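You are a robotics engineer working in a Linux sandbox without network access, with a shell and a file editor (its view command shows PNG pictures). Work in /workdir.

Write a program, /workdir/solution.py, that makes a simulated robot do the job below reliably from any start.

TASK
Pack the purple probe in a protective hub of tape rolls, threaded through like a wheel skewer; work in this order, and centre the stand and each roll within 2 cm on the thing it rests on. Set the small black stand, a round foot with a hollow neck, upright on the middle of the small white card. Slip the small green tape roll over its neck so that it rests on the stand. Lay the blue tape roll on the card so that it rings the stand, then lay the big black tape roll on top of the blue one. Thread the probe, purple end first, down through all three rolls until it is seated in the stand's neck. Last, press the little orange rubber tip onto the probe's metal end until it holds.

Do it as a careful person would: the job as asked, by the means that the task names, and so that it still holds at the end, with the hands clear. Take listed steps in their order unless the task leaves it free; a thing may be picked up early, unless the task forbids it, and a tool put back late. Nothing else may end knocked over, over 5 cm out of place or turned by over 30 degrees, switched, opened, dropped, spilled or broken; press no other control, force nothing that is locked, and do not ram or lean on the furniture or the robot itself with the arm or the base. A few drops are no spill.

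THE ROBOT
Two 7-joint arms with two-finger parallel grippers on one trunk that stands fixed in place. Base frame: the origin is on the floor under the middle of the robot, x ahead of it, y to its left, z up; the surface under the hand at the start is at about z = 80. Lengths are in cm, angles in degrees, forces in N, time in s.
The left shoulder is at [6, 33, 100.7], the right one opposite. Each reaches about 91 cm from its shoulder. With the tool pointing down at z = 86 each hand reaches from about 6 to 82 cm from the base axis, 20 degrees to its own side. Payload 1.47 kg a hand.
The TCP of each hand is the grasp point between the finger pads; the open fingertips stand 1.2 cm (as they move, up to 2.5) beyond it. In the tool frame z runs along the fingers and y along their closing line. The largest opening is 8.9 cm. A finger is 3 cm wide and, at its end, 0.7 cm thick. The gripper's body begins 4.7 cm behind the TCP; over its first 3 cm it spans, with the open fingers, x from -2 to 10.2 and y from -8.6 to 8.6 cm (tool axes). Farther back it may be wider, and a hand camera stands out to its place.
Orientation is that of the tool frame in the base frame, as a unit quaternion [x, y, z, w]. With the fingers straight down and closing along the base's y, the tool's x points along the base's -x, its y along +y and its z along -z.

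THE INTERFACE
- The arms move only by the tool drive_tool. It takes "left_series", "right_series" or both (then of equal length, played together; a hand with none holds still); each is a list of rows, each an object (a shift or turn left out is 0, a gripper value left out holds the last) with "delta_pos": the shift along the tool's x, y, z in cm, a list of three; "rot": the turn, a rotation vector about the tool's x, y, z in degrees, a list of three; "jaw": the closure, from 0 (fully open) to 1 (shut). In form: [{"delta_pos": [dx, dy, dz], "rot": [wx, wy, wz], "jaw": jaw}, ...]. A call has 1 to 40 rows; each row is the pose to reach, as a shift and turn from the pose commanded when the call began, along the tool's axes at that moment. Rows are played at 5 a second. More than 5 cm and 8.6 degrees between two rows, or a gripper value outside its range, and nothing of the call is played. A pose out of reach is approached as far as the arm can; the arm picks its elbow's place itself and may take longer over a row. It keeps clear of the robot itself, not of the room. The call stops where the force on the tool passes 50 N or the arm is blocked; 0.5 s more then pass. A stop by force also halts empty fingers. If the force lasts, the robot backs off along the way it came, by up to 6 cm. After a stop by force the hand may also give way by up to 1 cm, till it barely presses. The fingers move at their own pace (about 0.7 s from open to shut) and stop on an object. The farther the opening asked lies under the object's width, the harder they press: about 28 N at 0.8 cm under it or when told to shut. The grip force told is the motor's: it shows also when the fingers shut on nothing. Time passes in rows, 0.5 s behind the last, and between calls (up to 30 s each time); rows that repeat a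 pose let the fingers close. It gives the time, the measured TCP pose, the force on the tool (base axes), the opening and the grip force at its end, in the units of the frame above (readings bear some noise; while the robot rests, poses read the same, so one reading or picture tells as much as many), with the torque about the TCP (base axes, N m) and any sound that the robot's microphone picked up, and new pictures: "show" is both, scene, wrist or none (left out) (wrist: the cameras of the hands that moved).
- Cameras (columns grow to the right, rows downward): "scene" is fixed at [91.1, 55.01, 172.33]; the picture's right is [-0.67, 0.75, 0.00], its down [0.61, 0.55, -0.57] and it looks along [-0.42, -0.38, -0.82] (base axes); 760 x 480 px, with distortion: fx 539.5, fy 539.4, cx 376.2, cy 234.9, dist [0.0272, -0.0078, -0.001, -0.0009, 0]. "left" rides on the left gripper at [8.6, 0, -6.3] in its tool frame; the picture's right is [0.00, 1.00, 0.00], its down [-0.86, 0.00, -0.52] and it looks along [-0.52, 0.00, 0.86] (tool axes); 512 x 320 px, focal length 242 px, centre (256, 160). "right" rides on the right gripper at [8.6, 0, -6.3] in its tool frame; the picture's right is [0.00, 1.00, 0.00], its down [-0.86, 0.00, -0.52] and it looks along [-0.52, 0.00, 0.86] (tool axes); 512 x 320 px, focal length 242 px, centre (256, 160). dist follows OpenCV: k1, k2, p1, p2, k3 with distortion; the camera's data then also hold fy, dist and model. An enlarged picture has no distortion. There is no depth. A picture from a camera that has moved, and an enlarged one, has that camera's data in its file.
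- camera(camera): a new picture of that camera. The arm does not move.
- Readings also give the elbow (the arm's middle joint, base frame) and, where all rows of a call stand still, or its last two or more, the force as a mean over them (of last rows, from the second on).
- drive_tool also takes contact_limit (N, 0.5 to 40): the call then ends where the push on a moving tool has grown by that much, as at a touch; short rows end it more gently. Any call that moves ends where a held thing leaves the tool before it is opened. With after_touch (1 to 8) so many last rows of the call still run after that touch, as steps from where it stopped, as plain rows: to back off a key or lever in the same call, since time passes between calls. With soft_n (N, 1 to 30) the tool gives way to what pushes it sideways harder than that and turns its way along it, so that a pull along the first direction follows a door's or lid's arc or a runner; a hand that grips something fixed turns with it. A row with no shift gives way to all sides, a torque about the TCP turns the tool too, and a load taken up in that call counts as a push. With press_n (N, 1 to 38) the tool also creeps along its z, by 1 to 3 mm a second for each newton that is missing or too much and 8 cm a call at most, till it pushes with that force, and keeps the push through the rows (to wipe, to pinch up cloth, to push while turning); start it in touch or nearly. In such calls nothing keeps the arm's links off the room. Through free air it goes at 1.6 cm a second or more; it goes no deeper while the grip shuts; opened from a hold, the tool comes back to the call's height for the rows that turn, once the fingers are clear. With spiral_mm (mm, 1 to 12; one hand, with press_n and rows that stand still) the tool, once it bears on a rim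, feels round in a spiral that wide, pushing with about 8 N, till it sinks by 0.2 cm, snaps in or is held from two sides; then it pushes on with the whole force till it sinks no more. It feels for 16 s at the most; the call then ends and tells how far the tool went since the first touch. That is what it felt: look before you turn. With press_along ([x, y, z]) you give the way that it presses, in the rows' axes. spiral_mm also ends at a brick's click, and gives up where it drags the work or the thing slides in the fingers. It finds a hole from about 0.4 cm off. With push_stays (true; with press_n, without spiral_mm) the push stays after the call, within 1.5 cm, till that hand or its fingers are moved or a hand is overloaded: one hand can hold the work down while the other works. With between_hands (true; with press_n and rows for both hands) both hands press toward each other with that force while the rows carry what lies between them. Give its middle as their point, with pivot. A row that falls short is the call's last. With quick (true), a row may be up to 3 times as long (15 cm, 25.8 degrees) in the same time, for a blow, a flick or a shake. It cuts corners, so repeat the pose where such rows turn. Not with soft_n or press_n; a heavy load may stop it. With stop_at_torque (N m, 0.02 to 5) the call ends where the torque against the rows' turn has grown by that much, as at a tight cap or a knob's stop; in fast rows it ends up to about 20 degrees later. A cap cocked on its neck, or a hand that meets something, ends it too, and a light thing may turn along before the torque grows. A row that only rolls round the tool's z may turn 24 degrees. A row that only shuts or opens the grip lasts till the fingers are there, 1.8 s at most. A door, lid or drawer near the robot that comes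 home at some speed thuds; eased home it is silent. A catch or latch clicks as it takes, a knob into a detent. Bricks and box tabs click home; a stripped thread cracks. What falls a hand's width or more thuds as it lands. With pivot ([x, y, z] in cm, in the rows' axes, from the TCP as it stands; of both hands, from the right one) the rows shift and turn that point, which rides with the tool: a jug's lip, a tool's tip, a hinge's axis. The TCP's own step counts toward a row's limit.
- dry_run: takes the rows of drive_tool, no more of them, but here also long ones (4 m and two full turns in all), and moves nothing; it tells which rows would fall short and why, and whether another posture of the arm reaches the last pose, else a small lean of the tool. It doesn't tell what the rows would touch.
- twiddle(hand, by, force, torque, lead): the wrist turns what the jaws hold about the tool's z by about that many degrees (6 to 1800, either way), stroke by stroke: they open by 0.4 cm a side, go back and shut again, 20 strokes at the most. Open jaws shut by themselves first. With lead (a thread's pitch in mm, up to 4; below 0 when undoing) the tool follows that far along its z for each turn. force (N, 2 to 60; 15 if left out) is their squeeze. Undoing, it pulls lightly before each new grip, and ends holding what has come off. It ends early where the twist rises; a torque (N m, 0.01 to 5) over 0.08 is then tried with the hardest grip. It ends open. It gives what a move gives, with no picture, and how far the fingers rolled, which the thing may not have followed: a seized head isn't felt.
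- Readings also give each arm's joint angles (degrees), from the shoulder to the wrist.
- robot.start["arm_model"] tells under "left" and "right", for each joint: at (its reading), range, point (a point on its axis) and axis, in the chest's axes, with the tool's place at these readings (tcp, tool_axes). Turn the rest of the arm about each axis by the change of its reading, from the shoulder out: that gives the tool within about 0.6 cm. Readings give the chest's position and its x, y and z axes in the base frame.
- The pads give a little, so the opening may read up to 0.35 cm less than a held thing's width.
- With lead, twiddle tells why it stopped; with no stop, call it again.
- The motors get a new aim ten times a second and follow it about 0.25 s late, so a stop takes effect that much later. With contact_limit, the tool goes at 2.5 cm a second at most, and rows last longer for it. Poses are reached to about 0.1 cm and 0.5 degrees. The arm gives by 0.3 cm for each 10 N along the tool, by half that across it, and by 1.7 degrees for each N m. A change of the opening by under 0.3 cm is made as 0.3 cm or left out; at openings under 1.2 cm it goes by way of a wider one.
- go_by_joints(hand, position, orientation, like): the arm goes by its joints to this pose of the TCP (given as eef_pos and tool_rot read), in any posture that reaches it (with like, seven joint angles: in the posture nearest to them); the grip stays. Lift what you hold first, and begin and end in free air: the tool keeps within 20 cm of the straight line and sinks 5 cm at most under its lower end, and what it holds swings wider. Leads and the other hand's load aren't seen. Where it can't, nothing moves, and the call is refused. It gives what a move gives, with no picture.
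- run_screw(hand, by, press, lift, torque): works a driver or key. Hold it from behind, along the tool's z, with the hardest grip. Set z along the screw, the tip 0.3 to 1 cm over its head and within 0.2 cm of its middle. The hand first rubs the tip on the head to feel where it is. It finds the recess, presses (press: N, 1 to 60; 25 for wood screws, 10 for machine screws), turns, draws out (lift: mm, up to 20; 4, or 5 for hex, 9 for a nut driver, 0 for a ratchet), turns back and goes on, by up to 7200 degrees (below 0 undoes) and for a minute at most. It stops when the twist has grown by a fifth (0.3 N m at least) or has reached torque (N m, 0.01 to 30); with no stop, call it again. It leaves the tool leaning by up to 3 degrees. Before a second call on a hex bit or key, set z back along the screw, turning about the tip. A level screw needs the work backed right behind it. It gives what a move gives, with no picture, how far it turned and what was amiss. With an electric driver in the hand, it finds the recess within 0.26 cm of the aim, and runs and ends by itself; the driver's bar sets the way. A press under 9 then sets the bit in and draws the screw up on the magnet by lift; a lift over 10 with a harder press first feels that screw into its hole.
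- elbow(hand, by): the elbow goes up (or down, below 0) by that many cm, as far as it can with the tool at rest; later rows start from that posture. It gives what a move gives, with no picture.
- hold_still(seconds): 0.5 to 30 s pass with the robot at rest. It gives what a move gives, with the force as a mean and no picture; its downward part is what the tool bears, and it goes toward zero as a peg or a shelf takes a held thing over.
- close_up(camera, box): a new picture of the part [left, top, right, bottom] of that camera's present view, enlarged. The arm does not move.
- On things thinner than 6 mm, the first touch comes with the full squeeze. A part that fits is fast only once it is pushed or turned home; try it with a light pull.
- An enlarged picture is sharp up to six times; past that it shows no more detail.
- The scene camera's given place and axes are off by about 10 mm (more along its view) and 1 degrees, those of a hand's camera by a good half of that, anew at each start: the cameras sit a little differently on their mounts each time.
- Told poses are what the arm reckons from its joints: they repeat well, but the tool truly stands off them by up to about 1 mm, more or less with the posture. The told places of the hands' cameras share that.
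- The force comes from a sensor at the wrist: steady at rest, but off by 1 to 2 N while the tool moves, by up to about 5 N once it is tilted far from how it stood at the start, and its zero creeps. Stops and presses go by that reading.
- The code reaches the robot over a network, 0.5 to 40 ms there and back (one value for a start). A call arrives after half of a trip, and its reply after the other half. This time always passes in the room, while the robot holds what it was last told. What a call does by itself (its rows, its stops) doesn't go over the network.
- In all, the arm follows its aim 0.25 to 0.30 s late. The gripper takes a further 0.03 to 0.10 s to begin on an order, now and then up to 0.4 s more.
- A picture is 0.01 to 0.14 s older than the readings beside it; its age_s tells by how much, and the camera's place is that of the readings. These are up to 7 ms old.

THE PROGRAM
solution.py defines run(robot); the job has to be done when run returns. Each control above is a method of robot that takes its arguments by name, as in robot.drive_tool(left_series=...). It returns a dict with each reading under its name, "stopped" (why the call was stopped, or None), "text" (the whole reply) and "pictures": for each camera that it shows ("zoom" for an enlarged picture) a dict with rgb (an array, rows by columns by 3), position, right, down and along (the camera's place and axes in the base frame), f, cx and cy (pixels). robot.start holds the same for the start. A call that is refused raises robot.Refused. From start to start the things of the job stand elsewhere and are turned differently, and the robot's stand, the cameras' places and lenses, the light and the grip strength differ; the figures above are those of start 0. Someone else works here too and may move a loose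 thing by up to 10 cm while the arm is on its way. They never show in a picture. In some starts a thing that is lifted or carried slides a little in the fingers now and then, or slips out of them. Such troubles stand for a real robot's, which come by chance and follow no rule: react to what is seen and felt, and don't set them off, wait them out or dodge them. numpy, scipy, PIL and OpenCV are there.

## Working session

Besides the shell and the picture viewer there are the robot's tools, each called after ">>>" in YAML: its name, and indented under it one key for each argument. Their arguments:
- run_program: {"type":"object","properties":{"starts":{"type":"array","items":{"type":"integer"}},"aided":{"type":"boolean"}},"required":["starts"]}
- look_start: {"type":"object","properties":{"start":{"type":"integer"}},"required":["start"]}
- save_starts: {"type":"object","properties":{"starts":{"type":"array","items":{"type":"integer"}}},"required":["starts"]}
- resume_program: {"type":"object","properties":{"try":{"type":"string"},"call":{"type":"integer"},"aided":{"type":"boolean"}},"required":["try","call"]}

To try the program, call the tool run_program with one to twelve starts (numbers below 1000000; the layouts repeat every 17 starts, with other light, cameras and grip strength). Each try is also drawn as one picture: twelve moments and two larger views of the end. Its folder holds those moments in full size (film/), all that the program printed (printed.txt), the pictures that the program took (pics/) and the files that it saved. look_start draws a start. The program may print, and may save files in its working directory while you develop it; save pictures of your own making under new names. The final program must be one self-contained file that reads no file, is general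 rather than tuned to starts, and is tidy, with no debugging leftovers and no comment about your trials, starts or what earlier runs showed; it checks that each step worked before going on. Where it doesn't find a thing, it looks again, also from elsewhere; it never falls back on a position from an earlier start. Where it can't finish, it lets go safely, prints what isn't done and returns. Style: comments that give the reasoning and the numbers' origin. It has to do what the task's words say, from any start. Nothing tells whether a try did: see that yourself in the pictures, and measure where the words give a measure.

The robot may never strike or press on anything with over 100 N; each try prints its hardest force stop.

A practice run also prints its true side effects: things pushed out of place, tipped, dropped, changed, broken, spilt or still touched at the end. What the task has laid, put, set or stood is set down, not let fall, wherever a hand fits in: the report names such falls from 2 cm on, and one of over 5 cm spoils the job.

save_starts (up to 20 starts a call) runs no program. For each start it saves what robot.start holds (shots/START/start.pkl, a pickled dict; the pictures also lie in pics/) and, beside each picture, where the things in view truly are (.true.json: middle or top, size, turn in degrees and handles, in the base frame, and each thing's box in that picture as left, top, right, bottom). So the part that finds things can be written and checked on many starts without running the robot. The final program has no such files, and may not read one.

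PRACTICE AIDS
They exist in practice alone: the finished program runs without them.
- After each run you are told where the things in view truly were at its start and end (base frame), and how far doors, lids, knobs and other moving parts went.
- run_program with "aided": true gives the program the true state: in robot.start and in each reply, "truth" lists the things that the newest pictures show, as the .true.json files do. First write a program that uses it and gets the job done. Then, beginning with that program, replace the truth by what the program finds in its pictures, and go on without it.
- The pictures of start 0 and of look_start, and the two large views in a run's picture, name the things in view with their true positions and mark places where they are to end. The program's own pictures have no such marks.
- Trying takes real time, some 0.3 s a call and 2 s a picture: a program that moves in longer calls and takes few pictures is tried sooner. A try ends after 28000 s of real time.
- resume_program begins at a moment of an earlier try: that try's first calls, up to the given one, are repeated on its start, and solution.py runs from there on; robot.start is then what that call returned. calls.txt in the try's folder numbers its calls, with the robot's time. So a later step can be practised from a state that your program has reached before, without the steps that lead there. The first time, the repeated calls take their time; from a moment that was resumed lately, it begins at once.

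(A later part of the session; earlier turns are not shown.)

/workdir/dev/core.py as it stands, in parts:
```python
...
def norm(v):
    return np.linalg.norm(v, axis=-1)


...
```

```bash
cd /workdir; sed -n 1180,1740p solution.py
```

```text
        lean = rot(unit(np.cross(away, UP)) * np.clip((norm(away[:2]) - 58) / 0.6, 0, 28))
        for turn, tilt, height in ((-100, 0, 24), (-100, 25, 14), (-100, 0, 10), (0, 0, 10), (100, 0, 10),
                                   (100, 25, 14), (100, 0, 24)):
            R = lean @ attitude(heading(away) + 180 + arm.side * turn, tilt)
            pose = Pose(middle - R[:, 2] * height / lean[2, 2], R)
            if arm.strain(arm.posture(pose)) < 4 and self.visit(arm, pose):
                sightings.append(self.card_edges(arm))
        return [sighting for sighting in sightings if sighting]

    def fit_mount(self, sightings, table_slack):
        """The camera's mount and the card's pose that suit the sightings best, and the mean miss."""
        def unpack(x):
            return Pose(x[:3], rot(x[3:6])), Pose(self.card.pose.p + x[6:9], rot([0, 0, x[9]]) @ self.card.pose.R)

        def misses(x):
            mount, card = unpack(x)
            return np.concatenate([np.sum(planes * (told @ mount).to_local(card.to_world(places)), axis=1)
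                                   for told, places, planes in sightings])

        # The mount is off by some 0.6 cm and 0.6 degrees. A picture's 70 places share the arm's
        # error of 0.05 cm, so each weighs a quarter.
        x = least_squares(lambda x: np.r_[misses(x) / 0.2, x[:6] / 0.6, x[8] / table_slack], np.zeros(10)).x
        return *unpack(x), misses(x).std()

    def calibrate(self, arm, table_slack):
        """Find how the camera truly sits on the hand: so that it sees one card from every side.

        Misses beyond the arm's own error mean that a sighting is false, so one may be left out, or
        else that the card was moved meanwhile.
        """
        for tolerance in (0.06, 0.1, 0.15):
            self.card.pose = laid_flat(self.card.pose, self.table)
            sightings = self.sight_card(arm)
            for count in range(len(sightings), max(len(sightings) - 2, 3), -1):
                mount, card, miss = min((self.fit_mount(kept, table_slack) for kept in combinations(sightings, count)),
                                        key=lambda found: found[2])
                if miss < tolerance:
                    arm.mount, self.card.pose, self.table = mount, card, card.p[2]
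                    return
            self.card.lose()
            self.search(self.card)
        raise Stuck(f"the {arm.name} camera could not be calibrated")


# ---------------------------------------------------------------------------- handling


def holding(in_hand, base, yaw):
    """The tool pose that stands a thing, which sits so in the hand, upright on that point."""
    R = attitude(yaw) @ swing(in_hand.axis, -UP)
    return Pose(base - R @ in_hand.p, R)


class Handler(Cell):
    """Taking things, watching them in the fingers, and letting them go."""

    def __init__(self, robot):
        super().__init__(robot)
        self.bad_grasps = []  # the arm and the tool pose of each grasp that has failed
        self.used_spots = []  # where things have been set aside

    def grasps(self, thing, pose, grip, opening):
        """Tool poses in which the thing, lying so, can be held, with what each costs beyond reach and room.

        It is held in the middle of the pads, or as far toward their lowest corner as it takes to
        keep the fingers 0.15 cm over the bench, or over whatever else the thing lies on.
        """
        reach = finger_reach(grip.width)
        spot, lowest = pose.along(grip.height), pose.to_world(thing.points)[:, 2].min()
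        floor = 0.15 + (lowest if lowest > self.table + 0.5 else self.table)
        for yaw, tilt, side in product(np.arange(0, 360, 7.5), grip.tilts, {grip.offset, -grip.offset}):
            R = swing(UP, pose.axis) @ attitude(heading(pose.axis) + yaw, tilt)
            if angle(R[:, 2], -UP) < 70:
                corner = np.array([np.clip(-15 * R[2, 0], -1.5, 1.5), 0, 1.15])
                headroom = spot[2] - R[2, 1] * side - abs(R[2, 1]) * (opening / 2 + 0.7) - floor
                inset = max(1 + headroom / (R @ corner)[2], 0)
                if inset < 0.82:
                    tool = Pose(spot - R @ ([0, side, reach - 1.15] + inset * corner), R)
                    yield tool, abs(tilt - grip.tilts[0]) / 60 + 4 * inset ** 2

    def failures(self, arm, tool):
        """How often this arm has failed with a grasp like this one."""
        return sum(other is arm and norm(tool.p - bad.p) < 1.5 and norm(rotvec(tool.R.T @ bad.R)) < 25
                   for other, bad in self.bad_grasps)

    def cheapest(self, options, skip=(), drawback=lambda result: 0):
        """The best of (arm, tool poses, skin, cost, result) by reach, room and turn of the hand.
        A load is best kept low, and a change of posture on the way would take it high up.
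        The `drawback` is a further cost that takes long to reckon."""
        rated = []
        for arm, poses, skin, cost, result in options:
            cost += norm(rotvec(arm.pose.R.T @ poses[0].R)) / 400
            room = min(self.room(pose.to_world(skin), skip) for pose in poses)
            if room > 0.15 and cost < np.inf and poses[0].to_world(skin)[:, 2].min() > self.table - 0.05:
                rated.append((cost + 3 * max(1 - room / 2.5, 0) ** 2, arm, poses, result))
        best = np.inf, None
        for cost, arm, poses, result in sorted(rated, key=lambda option: option[0]):
            if cost < best[0]:
                cost += max(arm.strain(arm.posture(pose)) for pose in poses)
                cost += 3 if cost < best[0] and arm.load and not arm.gets_to(poses[-1]) else 0
                cost += drawback(result) if cost < best[0] else 0
                best = min(best, (cost, result), key=lambda option: option[0])
        if best[1] is None:
            raise NoRoom("there is no room for the hand")
        return best[1]

    def plan_grasp(self, thing, pose, goal, gone=()):
        """Choose the arm and the grasp; given a goal, the arm has to stand the thing there too.
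        The things that will be `gone` by then take up no room."""
        options, at_goal = [], {}
        for rank, grip in enumerate(grip for grip in thing.grips if goal is None or not grip.makeshift):
            for opening, penalty in ((grip.opening, 0), (grip.width + 1.0, 1)):
                skin = hand_skin(opening)
                for arm, (tool, cost) in product(self.arms, self.grasps(thing, pose, grip, opening)):
                    in_hand = tool.inverse @ pose
                    kind = arm, grip, round(in_hand.axis[0], 2), round(in_hand.p[1], 1)
                    if kind not in at_goal:
                        at_goal[kind] = 0 if goal is None else min(
                            arm.strain(arm.posture(holding(in_hand, goal, yaw))) for yaw in range(0, 360, 45))
                    cost += 2.5 * rank + penalty + at_goal[kind] + norm(tool.p - arm.model_points[0]) / 40
                    cost += (0, 1, 3, np.inf)[min(self.failures(arm, tool), 3)] + 2 * arm.given_up.count(thing)
                    poses = [tool, tool + -3 * tool.axis, tool + -9 * tool.axis]
                    options.append((arm, poses, skin, cost, (arm, tool, grip, opening)))
        return self.cheapest(options, skip=[thing, *gone])

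    def handy(self, thing, pose, site, spare):
        """Whether the thing, lying so, can be taken for its step with the hub built up on that site,
        and with so much room to spare."""
        hub = Solid(tubes=[(0, self.blue.height + self.black.height + spare, 0, self.black.radius + spare),
                           (0, WELL + self.probe.height + spare, 0, self.probe.radius + spare)])
        if hub.distance(pose.to_world(thing.skin) - site).min() < 0:
            return False
        self.fixtures.append((hub, Pose(site)))
        try:
            return bool(self.plan_grasp(thing, pose, site + 10 * UP, gone=self.things[:self.things.index(thing)]))
        except NoRoom:
            return False
        finally:
            self.fixtures.pop()

    def pick(self, thing, goal=None):
        """Take the thing and lift it off; gives the arm that holds it."""
        for _ in range(4):
            if not thing.pose:
                self.search(thing)
            arm, tool, grip, opening = self.plan_grasp(thing, thing.pose, goal)
            tool = self.close_in(arm, thing, tool, opening)
            if tool and self.grab(arm, thing, grip, tool):
                return arm
            self.back_off(arm)
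        thing.lose()
        raise Setback(f"the {thing.name} could not be taken")

    def close_in(self, arm, thing, tool, opening):
        """Measure the thing from afar and again with the fingers just over it, since someone may
        move it meanwhile. Gives the grasp, mended by what was seen, or None if it no longer suits."""
        planned = thing.pose
        clearance = (planned.to_world(thing.points) @ -tool.axis).max() + tool.along(2.5) @ tool.axis
        if not self.visit(arm, tool + -(8 + thing.radius / 2) * tool.axis):
            self.bad_grasps.append((arm, tool))
            return None
        arm.jaw(opening)
        for back in (min(clearance + 0.8, 5), None):
            if not self.look(arm, thing):
                thing.lose()
                return None
            if norm(thing.middle() - thing.middle(planned)) > 1.5 or angle(thing.pose.axis, planned.axis) > 12:
                return None
            mended = Pose(thing.pose.p, swing(planned.axis, thing.pose.axis) @ planned.R) @ planned.inverse @ tool
            if back:
                arm.line(mended + -back * tool.axis, contact_limit=5)
        return mended

    def grab(self, arm, thing, grip, tool):
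        """The last of the way by feel, shut, and check by the opening that the thing is held."""
        opening = arm.width
        blocked = arm.feel(tool, 5) and norm(arm.pose.p - tool.p) > 0.4
        if not blocked:
            arm.jaw(0)
        if blocked or abs(arm.width - grip.width) > 0.4:
            arm.jaw(opening)
            self.bad_grasps.append((arm, tool))
            thing.lose()
            return False
        # Shutting has drawn the part between the pads to their middle, and square to them.
        seen = arm.pose.inverse @ thing.pose
        spot, axis = seen.along(grip.height), unit(seen.axis * [1, 0, 1])
        spot[1] = np.sign(spot[1]) * grip.offset
        arm.load, arm.grip = thing, grip
        arm.in_hand = Pose(spot - grip.height * axis, swing(seen.axis, axis) @ seen.R)
        arm.line(arm.pose + UP, step=0.5)
        return True

    def back_off(self, arm, distance=9.0):
        """Draw the empty fingers straight back till the camera overlooks what they left."""
        here = arm.pose
        arm.line(here + -min(distance, max(self.table + 24 - here.p[2], 0) / -here.axis[2]) * here.axis)

    def look_in_hand(self, arm):
        """Measure how the load sits now, and tell whether it could be made out. It can only slide
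        along the pads and turn between them; the 0.2 cm across them are the camera's own error."""
        thing, tool, expected = arm.load, arm.pose, arm.carried
        view = arm.snap(expected.to_world(thing.points))
        if thing is self.tip:  # the pads squash its sides, so only its two ends are true to shape
            view.blockers = [(Solid(boxes=finger_boxes(arm.width - 0.5)), tool)]
        slack = [0.4, 0.2, 0.4, 1.5, 5, 1.5]
        pose, share = fit(thing, expected, [view], slack, axes=tool.R)
        if share < 0.7:
            pads = Pose(tool.along(1.5), tool.R)
            for drop, turn in product((0, 0.8, 1.6, -1.2), (0, -10, 10, -22, 22)):
                slid = Pose(pads.p - drop * UP, pads.R @ rot([0, turn, 0])) @ pads.inverse @ expected
                found = fit(thing, slid, [view], slack, axes=tool.R)
                pose, share = found if found[1] > share + 0.1 else (pose, share)
        if share > 0.45:
            arm.in_hand = tool.inverse @ pose
        return share > 0.45

    def release(self, arm):
        """Open a little, so as to push nothing beside the fingers, and draw back."""
        thing, arm.load = arm.load, None
        thing.pose = arm.carried
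        arm.jaw(arm.width + (0.7 if arm.grip.offset else 1.6))
        self.back_off(arm)

    def put_down(self, arm):
        """Set the load on a free spot nearby that both arms reach, so that it is handy there. The probe
        is laid down, and so is the tip if the hand holds it crosswise."""
        thing, skin, here = arm.load, self.skin(arm), arm.load.middle(arm.carried)
        axis = arm.in_hand.axis
        lean = rotvec(swing(axis, -UP if thing.rings or angle(axis, -UP) < 40 else axis * [1, 1, 0]))
        # Past 70 degrees the hand would meet the bench; a toppled stand rocks onto its foot by itself.
        rest = rot(unit(lean) * min(norm(lean), 70))
        size, hub = max(thing.radius, thing.height / 2), self.card.pose or self.card.last_pose
        spots = [spot for spot in self.knob + FREE_SPOTS
                 if self.room(spot[None] + UP) > size + 4 and norm(spot - hub.p) > size + 13]

        def cost(spot):
            stretch = max(norm((spot - each.model_points[0])[:2]) for each in self.arms)
            crowding = 14 - self.room(spot[None] + UP)  # a leaning hand takes up about 12 cm
            brink = self.knob[0] - BENCH_FRONT + 12 - spot[0]  # what falls may roll about that far
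            repeats = sum(norm(spot - used) < 5 for used in self.used_spots)
            return norm(spot - here) / 20 + np.maximum([stretch - 60, crowding, brink], 0).sum() / 4 + repeats

        options = []
        for spot, yaw in product(sorted(spots, key=cost)[:12], range(0, 360, 30)):
            R = attitude(yaw) @ rest
            tool = Pose(spot - R @ thing.middle(arm.in_hand), R)
            tool += (self.table - tool.to_world(skin)[:, 2].min()) * UP
            options.append((arm, [tool, tool + 6 * UP], skin, cost(spot), tool))
        tool = self.cheapest(options, drawback=lambda tool: 5 * (not self.handy(thing, tool @ arm.in_hand, hub.p, 2.5)))
        self.travel(arm, tool + 3.5 * UP)
        arm.feel(tool + -1.5 * UP, TOUCH)
        self.release(arm)
        self.used_spots.append(thing.middle())
        thing.lose()

    def set_aside(self, thing, spare=()):
        """Move the thing to a free spot. If no hand gets at it, its tallest neighbour goes first."""
        try:
            arm = self.pick(thing)
        except NoRoom:
            neighbours = [other for other in (self.green, self.blue, self.black, self.probe)
                          if other.pose and other not in (thing, *spare)
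                          and norm((other.middle() - thing.middle())[:2]) < 14]
            if not neighbours:
                thing.lose()
                raise Setback(f"no hand gets at the {thing.name}") from None
            neighbour = max(neighbours, key=lambda other: other.top()[2])
            self.set_aside(neighbour, (thing, *spare))
            self.search(neighbour)
            thing.lose()
            return self.set_aside(thing, (neighbour, *spare))
        # The probe may droop when it is held by an end, so it first goes well over the hub.
        if thing is self.probe and arm.pose.p[2] > self.table + 6:
            arm.line(arm.pose + 9 * UP)
        self.put_down(arm)


# ---------------------------------------------------------------------------- the job

ROUNDS = 24  # six steps, and three more attempts for each


class Step:
    """A thing to be put on its support's axis, with its base `seat` over the support's base.

    It comes in `lift` higher, may be let go `gap` over its seat, and is in place within `off_centre`
    and `tilt`.
    """

    def __init__(self, words, thing, support, seat, lift, gap, off_centre, tilt):
        self.words, self.thing, self.support = words, thing, support
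        self.seat, self.lift, self.gap, self.off_centre, self.tilt = seat, lift, gap, off_centre, tilt

    def base(self, lift=0.0):
        """The support's top is the part that is seen best, and the one that has to be met."""
        return np.r_[self.support.top()[:2], self.support.pose.p[2] + self.seat + lift]

    def done(self):
        if not (self.thing.pose and self.support.pose):
            return False
        miss = self.thing.pose.p - self.base()
        return norm(miss[:2]) < self.off_centre and abs(miss[2]) < 0.5 and angle(self.thing.pose.axis, UP) < self.tilt


class Job(Handler):
    """The steps of the job, and the loop that takes up the first one that isn't done."""

    def __init__(self, robot):
        super().__init__(robot)
        card, stand, green, blue, black, probe, tip = self.things
        self.steps = [
            # The stand is black like the fingers, so a slide in them shows only as an early touch.
            Step("set the stand on the card", stand, card, 0.1, 3.0, 1.3, 1.2, 4),
            # Its core meets the foot's cone 1.3 cm up. It comes in 1 cm over the neck.
            Step("slip the green roll over its neck", green, stand, 1.3, 5.2, 0.6, 0.9, 8),
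            # No finger fits between the two rolls: the inner one lands on the green roll while the
            # blue one still has 1.5 cm to go. Lying flat, it is at most 1.1 cm off centre.
            Step("lay the blue roll round the stand", blue, stand, 0.0, 6.5, 1.9, 1.4, 4),
            Step("lay the black roll on the blue one", black, blue, blue.height, 4.0, 0.4, 1.2, 4),
            # It comes in 1 cm over the black roll, and may lean 5 degrees in the neck.
            Step("seat the probe in the neck", probe, stand, WELL, 7.5, 0.7, 0.9, 8),
            Step("press the rubber tip onto the probe", tip, probe, probe.height - SPIGOT, 3.2, 0, 0.9, 15),
        ]

    # -- placing

    def plan_yaw(self, arm, step):
        """The hand's yaw for the step, if possible with reach to spare for drawing back afterward.
        Its fingers may come as near to the hub as the step needs."""
        skin, options = hand_skin(arm.width + 1), []
        for yaw in range(0, 360, 15):
            seated, lifted = (holding(arm.in_hand, step.base(up), yaw) for up in (0, step.lift + 1))
            cost = min(arm.strain(arm.posture(seated + -9 * seated.axis)), 2)
            options.append((arm, [seated, lifted], skin, cost, [yaw]))
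        return self.cheapest(options, skip=self.things[:self.things.index(step.thing)])[0]

    def inspect_support(self, arm, support, hover):
        """Stop near the hover pose, where the load is over the bench but doesn't hide the support, and
        measure that. Tells whether it was found, from there or from higher up."""
        skin, most_strain = self.skin(arm), arm.strain(arm.posture(hover)) + 1
        level = rot([0, 0, yaw_and_lean(hover.R)[0]])
        shifts = product((0, 3, 6, -3, -6), (0, 3, -3, 6, -6, 9, -9), (0, 3, 6))
        rated = []
        for pose in (hover + level @ shift for shift in sorted(shifts, key=norm)):
            camera = arm.camera(pose)
            places = trace(camera, support.pose.to_world(support.outlines[0].points), 24)[0]
            share = camera.shows(places, support, support.pose).mean()
            if (self.room(pose.to_world(skin)) > 0.7 and arm.strain(arm.posture(pose)) < most_strain
                    and self.on_bench(arm.load.middle(pose @ arm.in_hand), inset=5)):
                rated.append((share, pose))
                if share > 0.9:
                    break
        self.travel(arm, max(rated, key=lambda option: option[0])[1] if rated else hover)
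        if self.look(arm, support):
            return True
        self.travel(arm, hover + 10 * UP)
        return self.look(arm, support)

    def hover(self, arm, step, yaw):
        """Bring the load upright over its seat, however it sits in the fingers by now."""
        base = step.base(step.lift)
        for _ in range(4):
            self.travel(arm, holding(arm.in_hand, base, yaw))
            if arm.load is not self.stand and not self.look_in_hand(arm):
                raise Setback(f"the {arm.load.name} is not to be made out in the fingers")
            if norm(arm.carried.p - base) < 0.8 and angle(arm.carried.axis, UP) < 4:
                return
        raise Setback(f"the {arm.load.name} keeps shifting in the fingers")

    def set_down(self, arm, step):
        """Lower the load onto its seat by feel; let go only if it touches down where it should.

        The tightest fit leaves 0.2 cm. After two goes at the measured place, six more go round it.
        """
        earlier = self.steps[:self.steps.index(step)]
        for shift in [0 * X] * 2 + fan((90, 6)):
            planned, yaw = step.support.pose, self.plan_yaw(arm, step)
            found = self.inspect_support(arm, step.support, holding(arm.in_hand, step.base(step.lift), yaw))
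            if not (found and all(other.done() for other in earlier)):
                # The whole hub is in doubt then; a card that lies under it can't be looked for.
                for thing in [other.thing for other in earlier] or [self.card]:
                    thing.lose()
                raise Setback(f"the {step.support.name} is not where it was")
            if norm(step.support.pose.p - planned.p) > 1.5:
                continue
            self.hover(arm, step, yaw)
            over = holding(arm.in_hand, step.base(step.lift) + 0.3 * shift, yaw)
            arm.line(over)
            if arm.feel(over + -(step.lift + 1.2) * UP, TOUCH) and arm.carried.p[2] < step.base(step.gap)[2]:
                self.release(arm)
                step.thing.pose = Pose([*step.thing.pose.p[:2], step.base()[2]])
                return
            arm.line(over)
        raise Setback(f"the {step.thing.name} does not go down onto the {step.support.name}")

    def nudge(self, step):
        """Push a roll that has caught on the stand's foot to the middle, with the fingers' edge."""
        thing, skin = step.thing, hand_skin(0)
        miss = (thing.middle() - step.base()) * [1, 1, 0]
        fingertips = step.base(0.5 + finger_reach(0)) + (thing.radius + 1.5) * unit(miss)
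        options = []
        for arm, turn in product(self.arms, (0, 180)):
            end = Pose(fingertips, attitude(heading(miss) + turn))
            start = end + miss + unit(miss)
            options.append((arm, [start, start + 8 * UP, end], skin, 0, (arm, start, end)))
        arm, start, end = self.cheapest(options, skip=[thing])
        self.travel(arm, start + 8 * UP)
        arm.jaw(0)
        if not arm.feel(start, TOUCH):
            arm.feel(end, 5)
        arm.line(start)
        self.back_off(arm)
        arm.jaw(OPEN)
        thing.lose()

    # -- pressing the tip on

    def sight_probe(self, arm, seed, aside, up):
        """Measure the upright probe, which may be off that pose by so much aside and so much up or
        down. Gives None if it can't be made out."""
        probe = self.probe
        view = arm.snap(seed.to_world(probe.points[probe.points[:, 2] > BARREL - 2]))
        pose, share = max((fit(probe, seed, [view], [aside, aside, up, 0.3, 0.3, 0.1], reach) for reach in (0.6, 1.2)),
                          key=lambda found: found[1])
        return pose if share > SEEN else None

    def start_tip(self, arm, step):
        """Line the held tip up over the probe's end, and push it on.

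        Its mouth takes the end from 0.1 cm off, under 8 to 13 N. Both are measured from one place,
        so that the camera's errors cancel, but a picture is unsure of the tip's distance by as much.
        A landing on the rim settles that. After four goes at the measured place, six go round it.
        The pads hold the rubber against two thirds of their squeeze, so the push stays under that.
        """
        probe, yaw = self.probe, self.plan_yaw(arm, step)
        end = self.table + self.card.height + WELL + probe.height
        self.hover(arm, step, yaw)
        for shift in [0 * X] * 4 + fan((90, 6)):
            seen = self.sight_probe(arm, Pose([*probe.pose.p[:2], end - probe.height]), 0.7, 0.02)
            if not seen:
                probe.lose()
                raise Setback("the probe's end is not to be made out")
            probe.pose = seen
            arm.line_up(arm.pose + (probe.top() + 0.5 * UP + 0.12 * shift - arm.carried.p))
            touched = arm.push(SPIGOT + 1, min(14, 0.57 * float(arm.reading("grip_force"))))
            self.look_in_hand(arm)
            sunk, sight = end - arm.carried.p[2], arm.carried.p - arm.camera(arm.pose).pose.p
            if touched and sunk > SPIGOT / 2:
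                return
            if touched:
                arm.in_hand = arm.pose.inverse @ (arm.carried + sight * sunk / sight[2])
            arm.line(arm.pose + (end + 0.5 - arm.carried.p[2]) * UP)
            # The stubby tip's tilt is seen only to some 3 degrees, so less is not acted on.
            if angle(arm.carried.axis, UP) > 5:
                self.hover(arm, step, yaw)
        raise Setback("the rubber tip does not go onto the probe")

    def tip_holds(self, arm):
        """Try the tip with a light pull: if it holds, the probe comes up with it. The second measure
        starts halfway between the two outcomes, so that it leans to neither."""
        pressed, seated = arm.pose, self.sight_probe(arm, self.probe.pose, 0.3, 0.3)
        if not seated:
            return False
        for _ in range(4):  # part of a lift may go to the last of the push
            if arm.pose.p[2] < pressed.p[2] + 0.35:
                arm.line(pressed + 0.5 * UP, step=0.25)
        halfway = seated + (arm.pose.p - pressed.p) * [1, 1, 0.5]
        lifted = self.sight_probe(arm, halfway, 0.1, 0.5)
        arm.feel(pressed + -0.3 * UP, TOUCH)
        return bool(lifted) and lifted.p[2] > max(halfway.p[2], seated.p[2] + 0.17)

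    def press_on(self, arm, step):
        """Push the tip home, harder each time till it holds. A tip that was taken from the probe's end
        goes straight back down, since the probe may hang on it."""
        if norm(self.tip.pose.p - step.base()) < 1.5:
            arm.feel(arm.pose + -2.5 * UP, TOUCH)
        else:
            self.start_tip(arm, step)
        for force in (16, 20, 25):
            arm.push(SPIGOT / 2, force)
            if self.tip_holds(arm):
                self.release(arm)
                self.tip.pose = Pose(step.base())
                return
        self.release(arm)
        self.tip.lose()
        raise Stuck("the rubber tip sits on the probe but was not seen to hold")

    # -- the whole

    def next_step(self):
        """The first step that isn't done. What was lost is looked for, from the outside of the hub
        inward, since the outer parts hide the inner ones."""
        for thing in self.things[::-1]:
            if not thing.pose:
                self.search(thing)
        return next((step for step in self.steps if not step.done()), None)

    def do(self, step):
        """Take the thing to its seat, and look at it there. What would be in the way goes first."""
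        later = self.steps[self.steps.index(step) + 1:]
        in_the_way = [other.thing for other in later[:-1] if other.done()]
        if not in_the_way and step.thing in (self.blue, self.black):
            # The big rolls come to lie up to 0.4 cm off the stand's axis.
            in_the_way = [other.thing for other in later
                          if not self.handy(other.thing, other.thing.pose, self.stand.pose.p, 0.4)]
        if in_the_way:
            return self.set_aside(max(in_the_way, key=lambda thing: thing.top()[2]))
        try:
            arm = self.pick(step.thing, step.base(step.lift + 1))
        except NoRoom:
            if step.thing is self.blue and norm((self.blue.middle() - step.base())[:2]) < 1.5:
                return self.nudge(step)
            return self.set_aside(step.thing)
        (self.press_on if step.thing is self.tip else self.set_down)(arm, step)
        if not self.confirm(arm, step.thing, step.thing.pose):
            step.thing.lose()

    def work(self):
        self.survey()
        for _ in range(ROUNDS):
            try:
                for arm in self.arms:
                    if arm.load:
                        arm.given_up.append(arm.load)
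                        self.put_down(arm)
                step = self.next_step()
                if step is None:
                    return
                self.do(step)
                print(f"{step.words}: {'done' if step.done() else 'not yet'}")
            except (Setback, self.robot.Refused) as setback:
                print(f"{setback}; trying again")
        raise Stuck("too many attempts came to nothing")

    def let_go(self):
        """Set down whatever is still held, if need be straight under the hand, and take the hands away."""
        for arm in self.arms:
            with suppress(Setback, self.robot.Refused):
                if arm.load:
                    self.put_down(arm)
            with suppress(Setback, self.robot.Refused):
                if arm.load:
                    arm.feel(arm.pose + (self.table - arm.pose.p[2]) * UP, TOUCH)
                    self.release(arm)
            with suppress(Setback, self.robot.Refused):
                self.park(arm)


def run(robot):
    job = Job(robot)
    try:
        job.work()
    except (Stuck, Setback, robot.Refused) as reason:
        print(f"Stopped: {reason}.")
    finally:
        job.let_go()
        undone = [step.words for step in job.steps if not step.done()]
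        print(f"Not done: {'; '.join(undone)}." if undone else "All steps are done.")
```

```bash
cd /workdir; python3 - <<'EOF'
import numpy as np
# start: card, stand, green, blue, black, probe  (true end places as reported)
D={244:[(44.3,-7.4),(44.3,-7.4),(44.5,-7.6),(44.3,-7.1),(44.3,-7.1)],
245:[(41.4,-2.7),(41.5,-2.8),(41.8,-2.9),(41.2,-2.5),(41.5,-2.5)],
246:[(56,23),(56.1,23.1),(56.2,23.2),(56.1,22.9),(56.2,22.9)],
247:[(44.8,9.9),(44.7,9.9),(44.4,9.9),(45.1,10),(45,10)],
248:[(50,6.7),(49.9,6.7),(50.2,6.7),(49.7,6.7),(49.8,6.7)],
249:[(49.3,12.9),(49.3,12.8),(49.3,12.5),(49.2,13),(49.2,13)],
250:[(49.8,12.8),(49.7,12.8),(49.9,12.9),(49.5,12.7),(49.9,12.8)],
251:[(53,-4.8),(53.2,-5),(53.4,-5),(52.8,-5),(53.5,-4.7)],
252:[(47.1,4.8),(47.4,4.6),(47.7,4.5),(47,4.7),(47.5,4.8)],
253:[(50.7,18.1),(50.7,18.2),(np.nan,np.nan),(50.6,18.3),(50.8,18.5)],
254:[(54.2,17.6),(54.3,17.6),(54.5,17.7),(54,17.5),(54.6,16.9)],
255:[(55.7,7.7),(55.8,7.7),(56.1,7.6),(55.4,7.7),(55.6,7.7)],
256:[(47.8,-10.4),(47.8,-10.4),(48.1,-10.4),(47.6,-10.5),(47.6,-10.5)],
257:[(44.8,9.5),(44.8,9.5),(45,9.3),(44.8,9.7),(44.8,9.8)],
258:[(39.9,-3.5),(40,-3.7),(40.3,-3.8),(39.8,-3.6),(40.3,-3.1)],
259:[(46.6,4.4),(46.9,4.3),(47.2,4.3),(46.7,4.3),(47.1,4.7)],
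260:[(51.6,3.2),(51.7,3.1),(52,2.9),(51.5,3.3),(51.9,3.3)],
261:[(44.3,-7.4),(44.3,-7.4),(44.6,-7.3),(44,-7.6),(44.7,-7)],
262:[(41.4,-2.7),(41.5,-2.7),(41.2,-2.6),(41.8,-2.9),(41.8,-2.8)],
263:[(56,23),(56.1,23.2),(56.2,23.4),(56,22.8),(56,22.8)],
264:[(44.8,9.9),(44.9,10),(44.9,9.9),(44.8,10.1),(44.9,10.2)],
265:[(50,6.7),(50.1,6.7),(50.3,6.6),(49.9,6.8),(49.9,6.9)],
266:[(49.3,12.9),(49.5,12.9),(49.7,12.9),(49.4,12.9),(49.9,13.6)],
267:[(49.8,12.8),(50,13),(50.3,13.2),(49.9,12.6),(50,13.3)]}
A=np.array(list(D.values()))
for n,(a,b) in dict(stand_card=(1,0),green_stand=(2,1),blue_card=(3,0),black_blue=(4,3)).items():
    d=np.linalg.norm(A[:,a]-A[:,b],axis=1); print(n,'max %.2f'%np.nanmax(d),list(D)[int(np.nanargmax(d))])
EOF
for r in 064_start263 064_start257 064_start261 063_start244; do echo $r; ls runs/$r; ls runs/$r/pics | wc -l; done; head -5 runs/064_start263/calls.txt
```

```text
stand_card max 0.36 252
green_stand max 0.36 260
blue_card max 0.45 262
black_blue max 0.92 261
064_start263
calls.txt
film
film.png
pics
printed.txt
solution.py
138
064_start257
calls.txt
film
film.png
pics
printed.txt
solution.py
152
064_start261
calls.txt
film
film.png
pics
printed.txt
solution.py
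214
063_start244
calls.txt
film
film.png
pics
printed.txt
solution.py
174
1 0.1 s camera
2 0.1 s camera
3 2.5 s go_by_joints
4 8.9 s drive_tool
5 8.9 s camera
```

View /workdir/runs/064_start261/film.png

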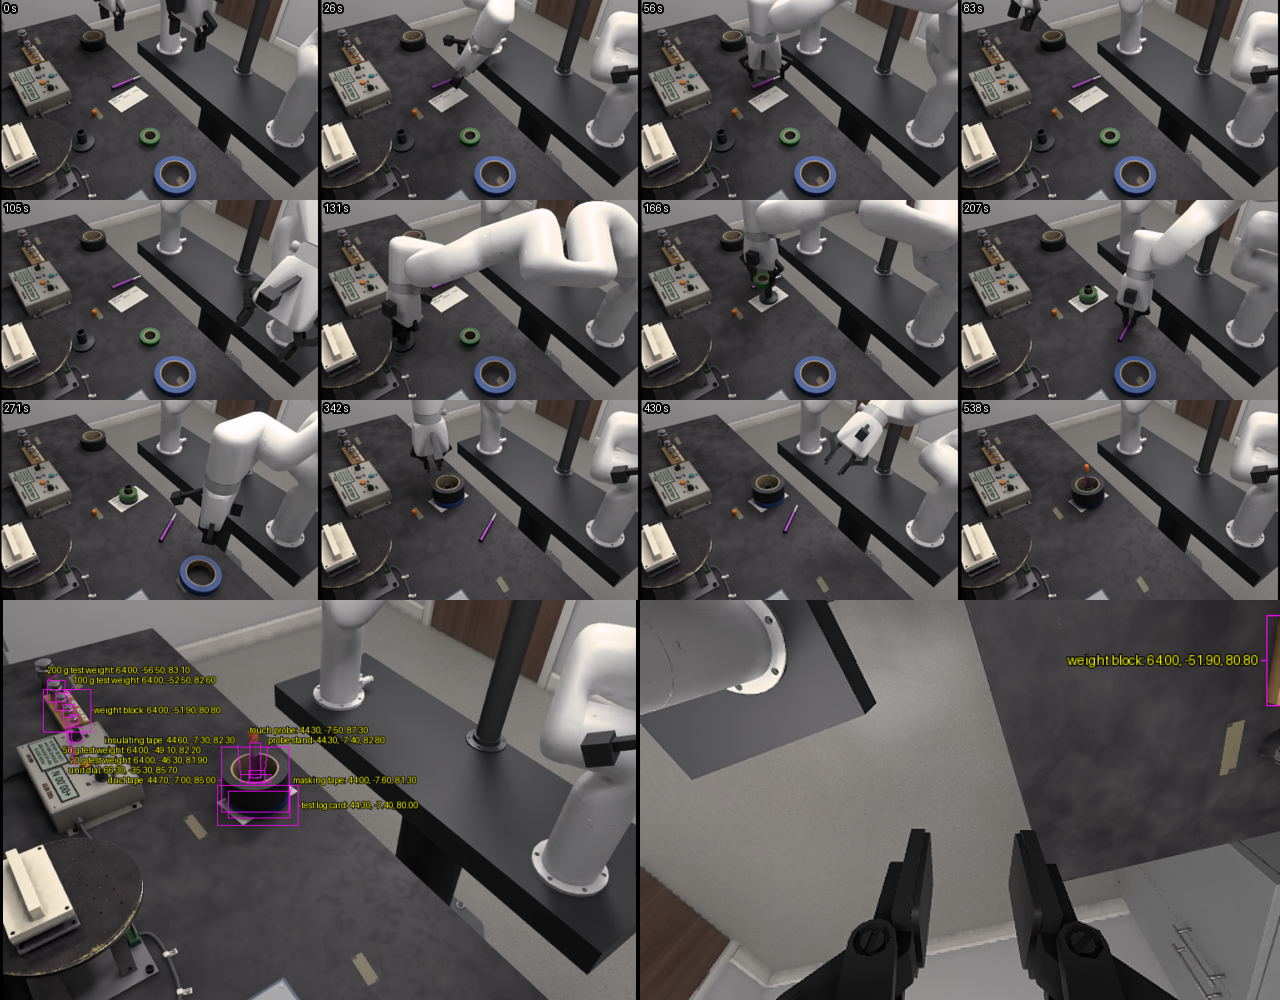

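```bash
cd /workdir; python3 - <<'EOF'
import cv2,numpy as np
ims=[cv2.imread(f'runs/{r}/film.png')[:600] for r in ('063_start244','064_start257','064_start263')]
cv2.imwrite('pics/a.png',np.vstack(ims))
EOF
cmp solution.py runs/064_start263/solution.py && cmp solution.py runs/063_start244/solution.py && echo "identical to the tried file"; grep -nE "open\(|pickle|truth|imwrite|np\.load|import os|TODO" solution.py || echo "no file access or leftovers"
```

```text
identical to the tried file
no file access or leftovers
```

View /workdir/pics/a.png

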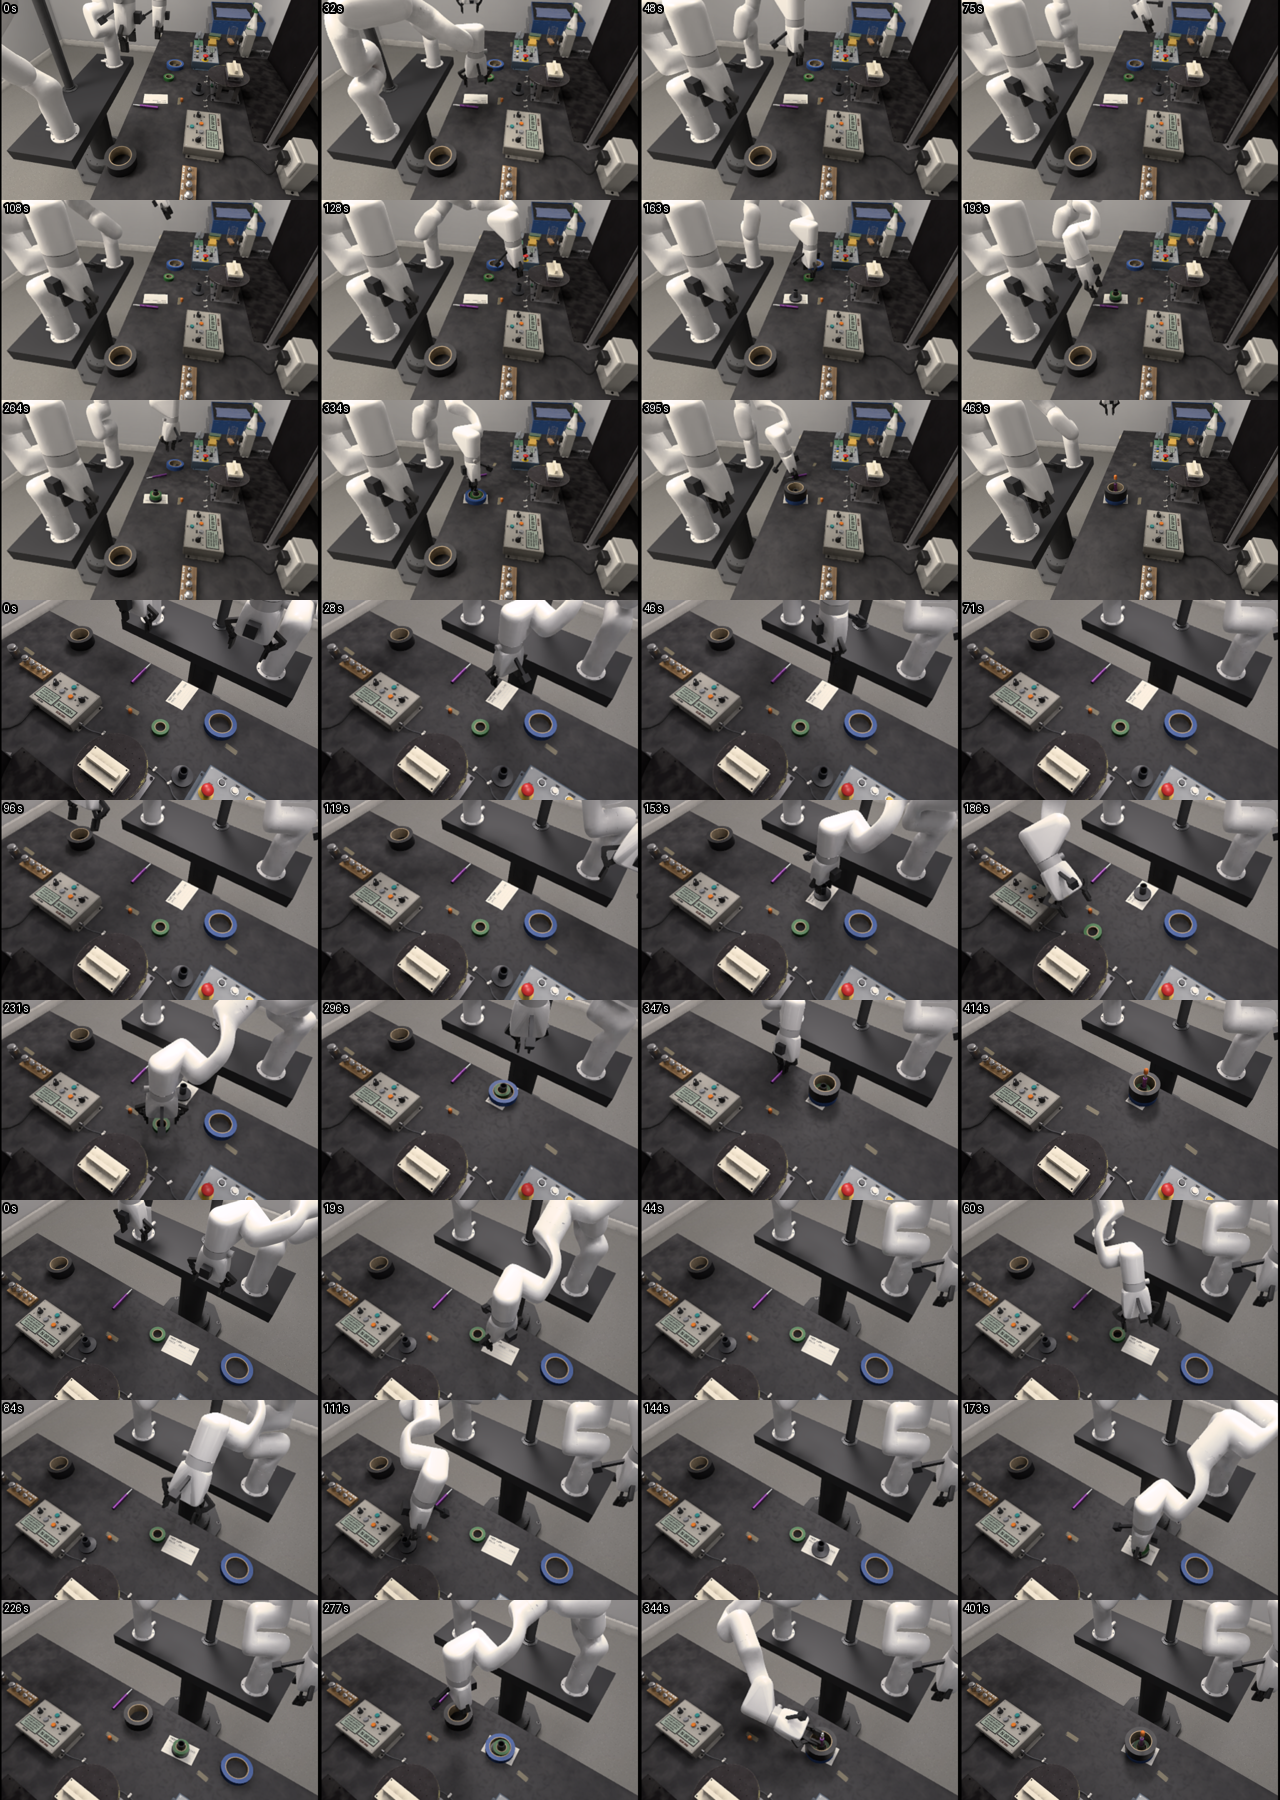

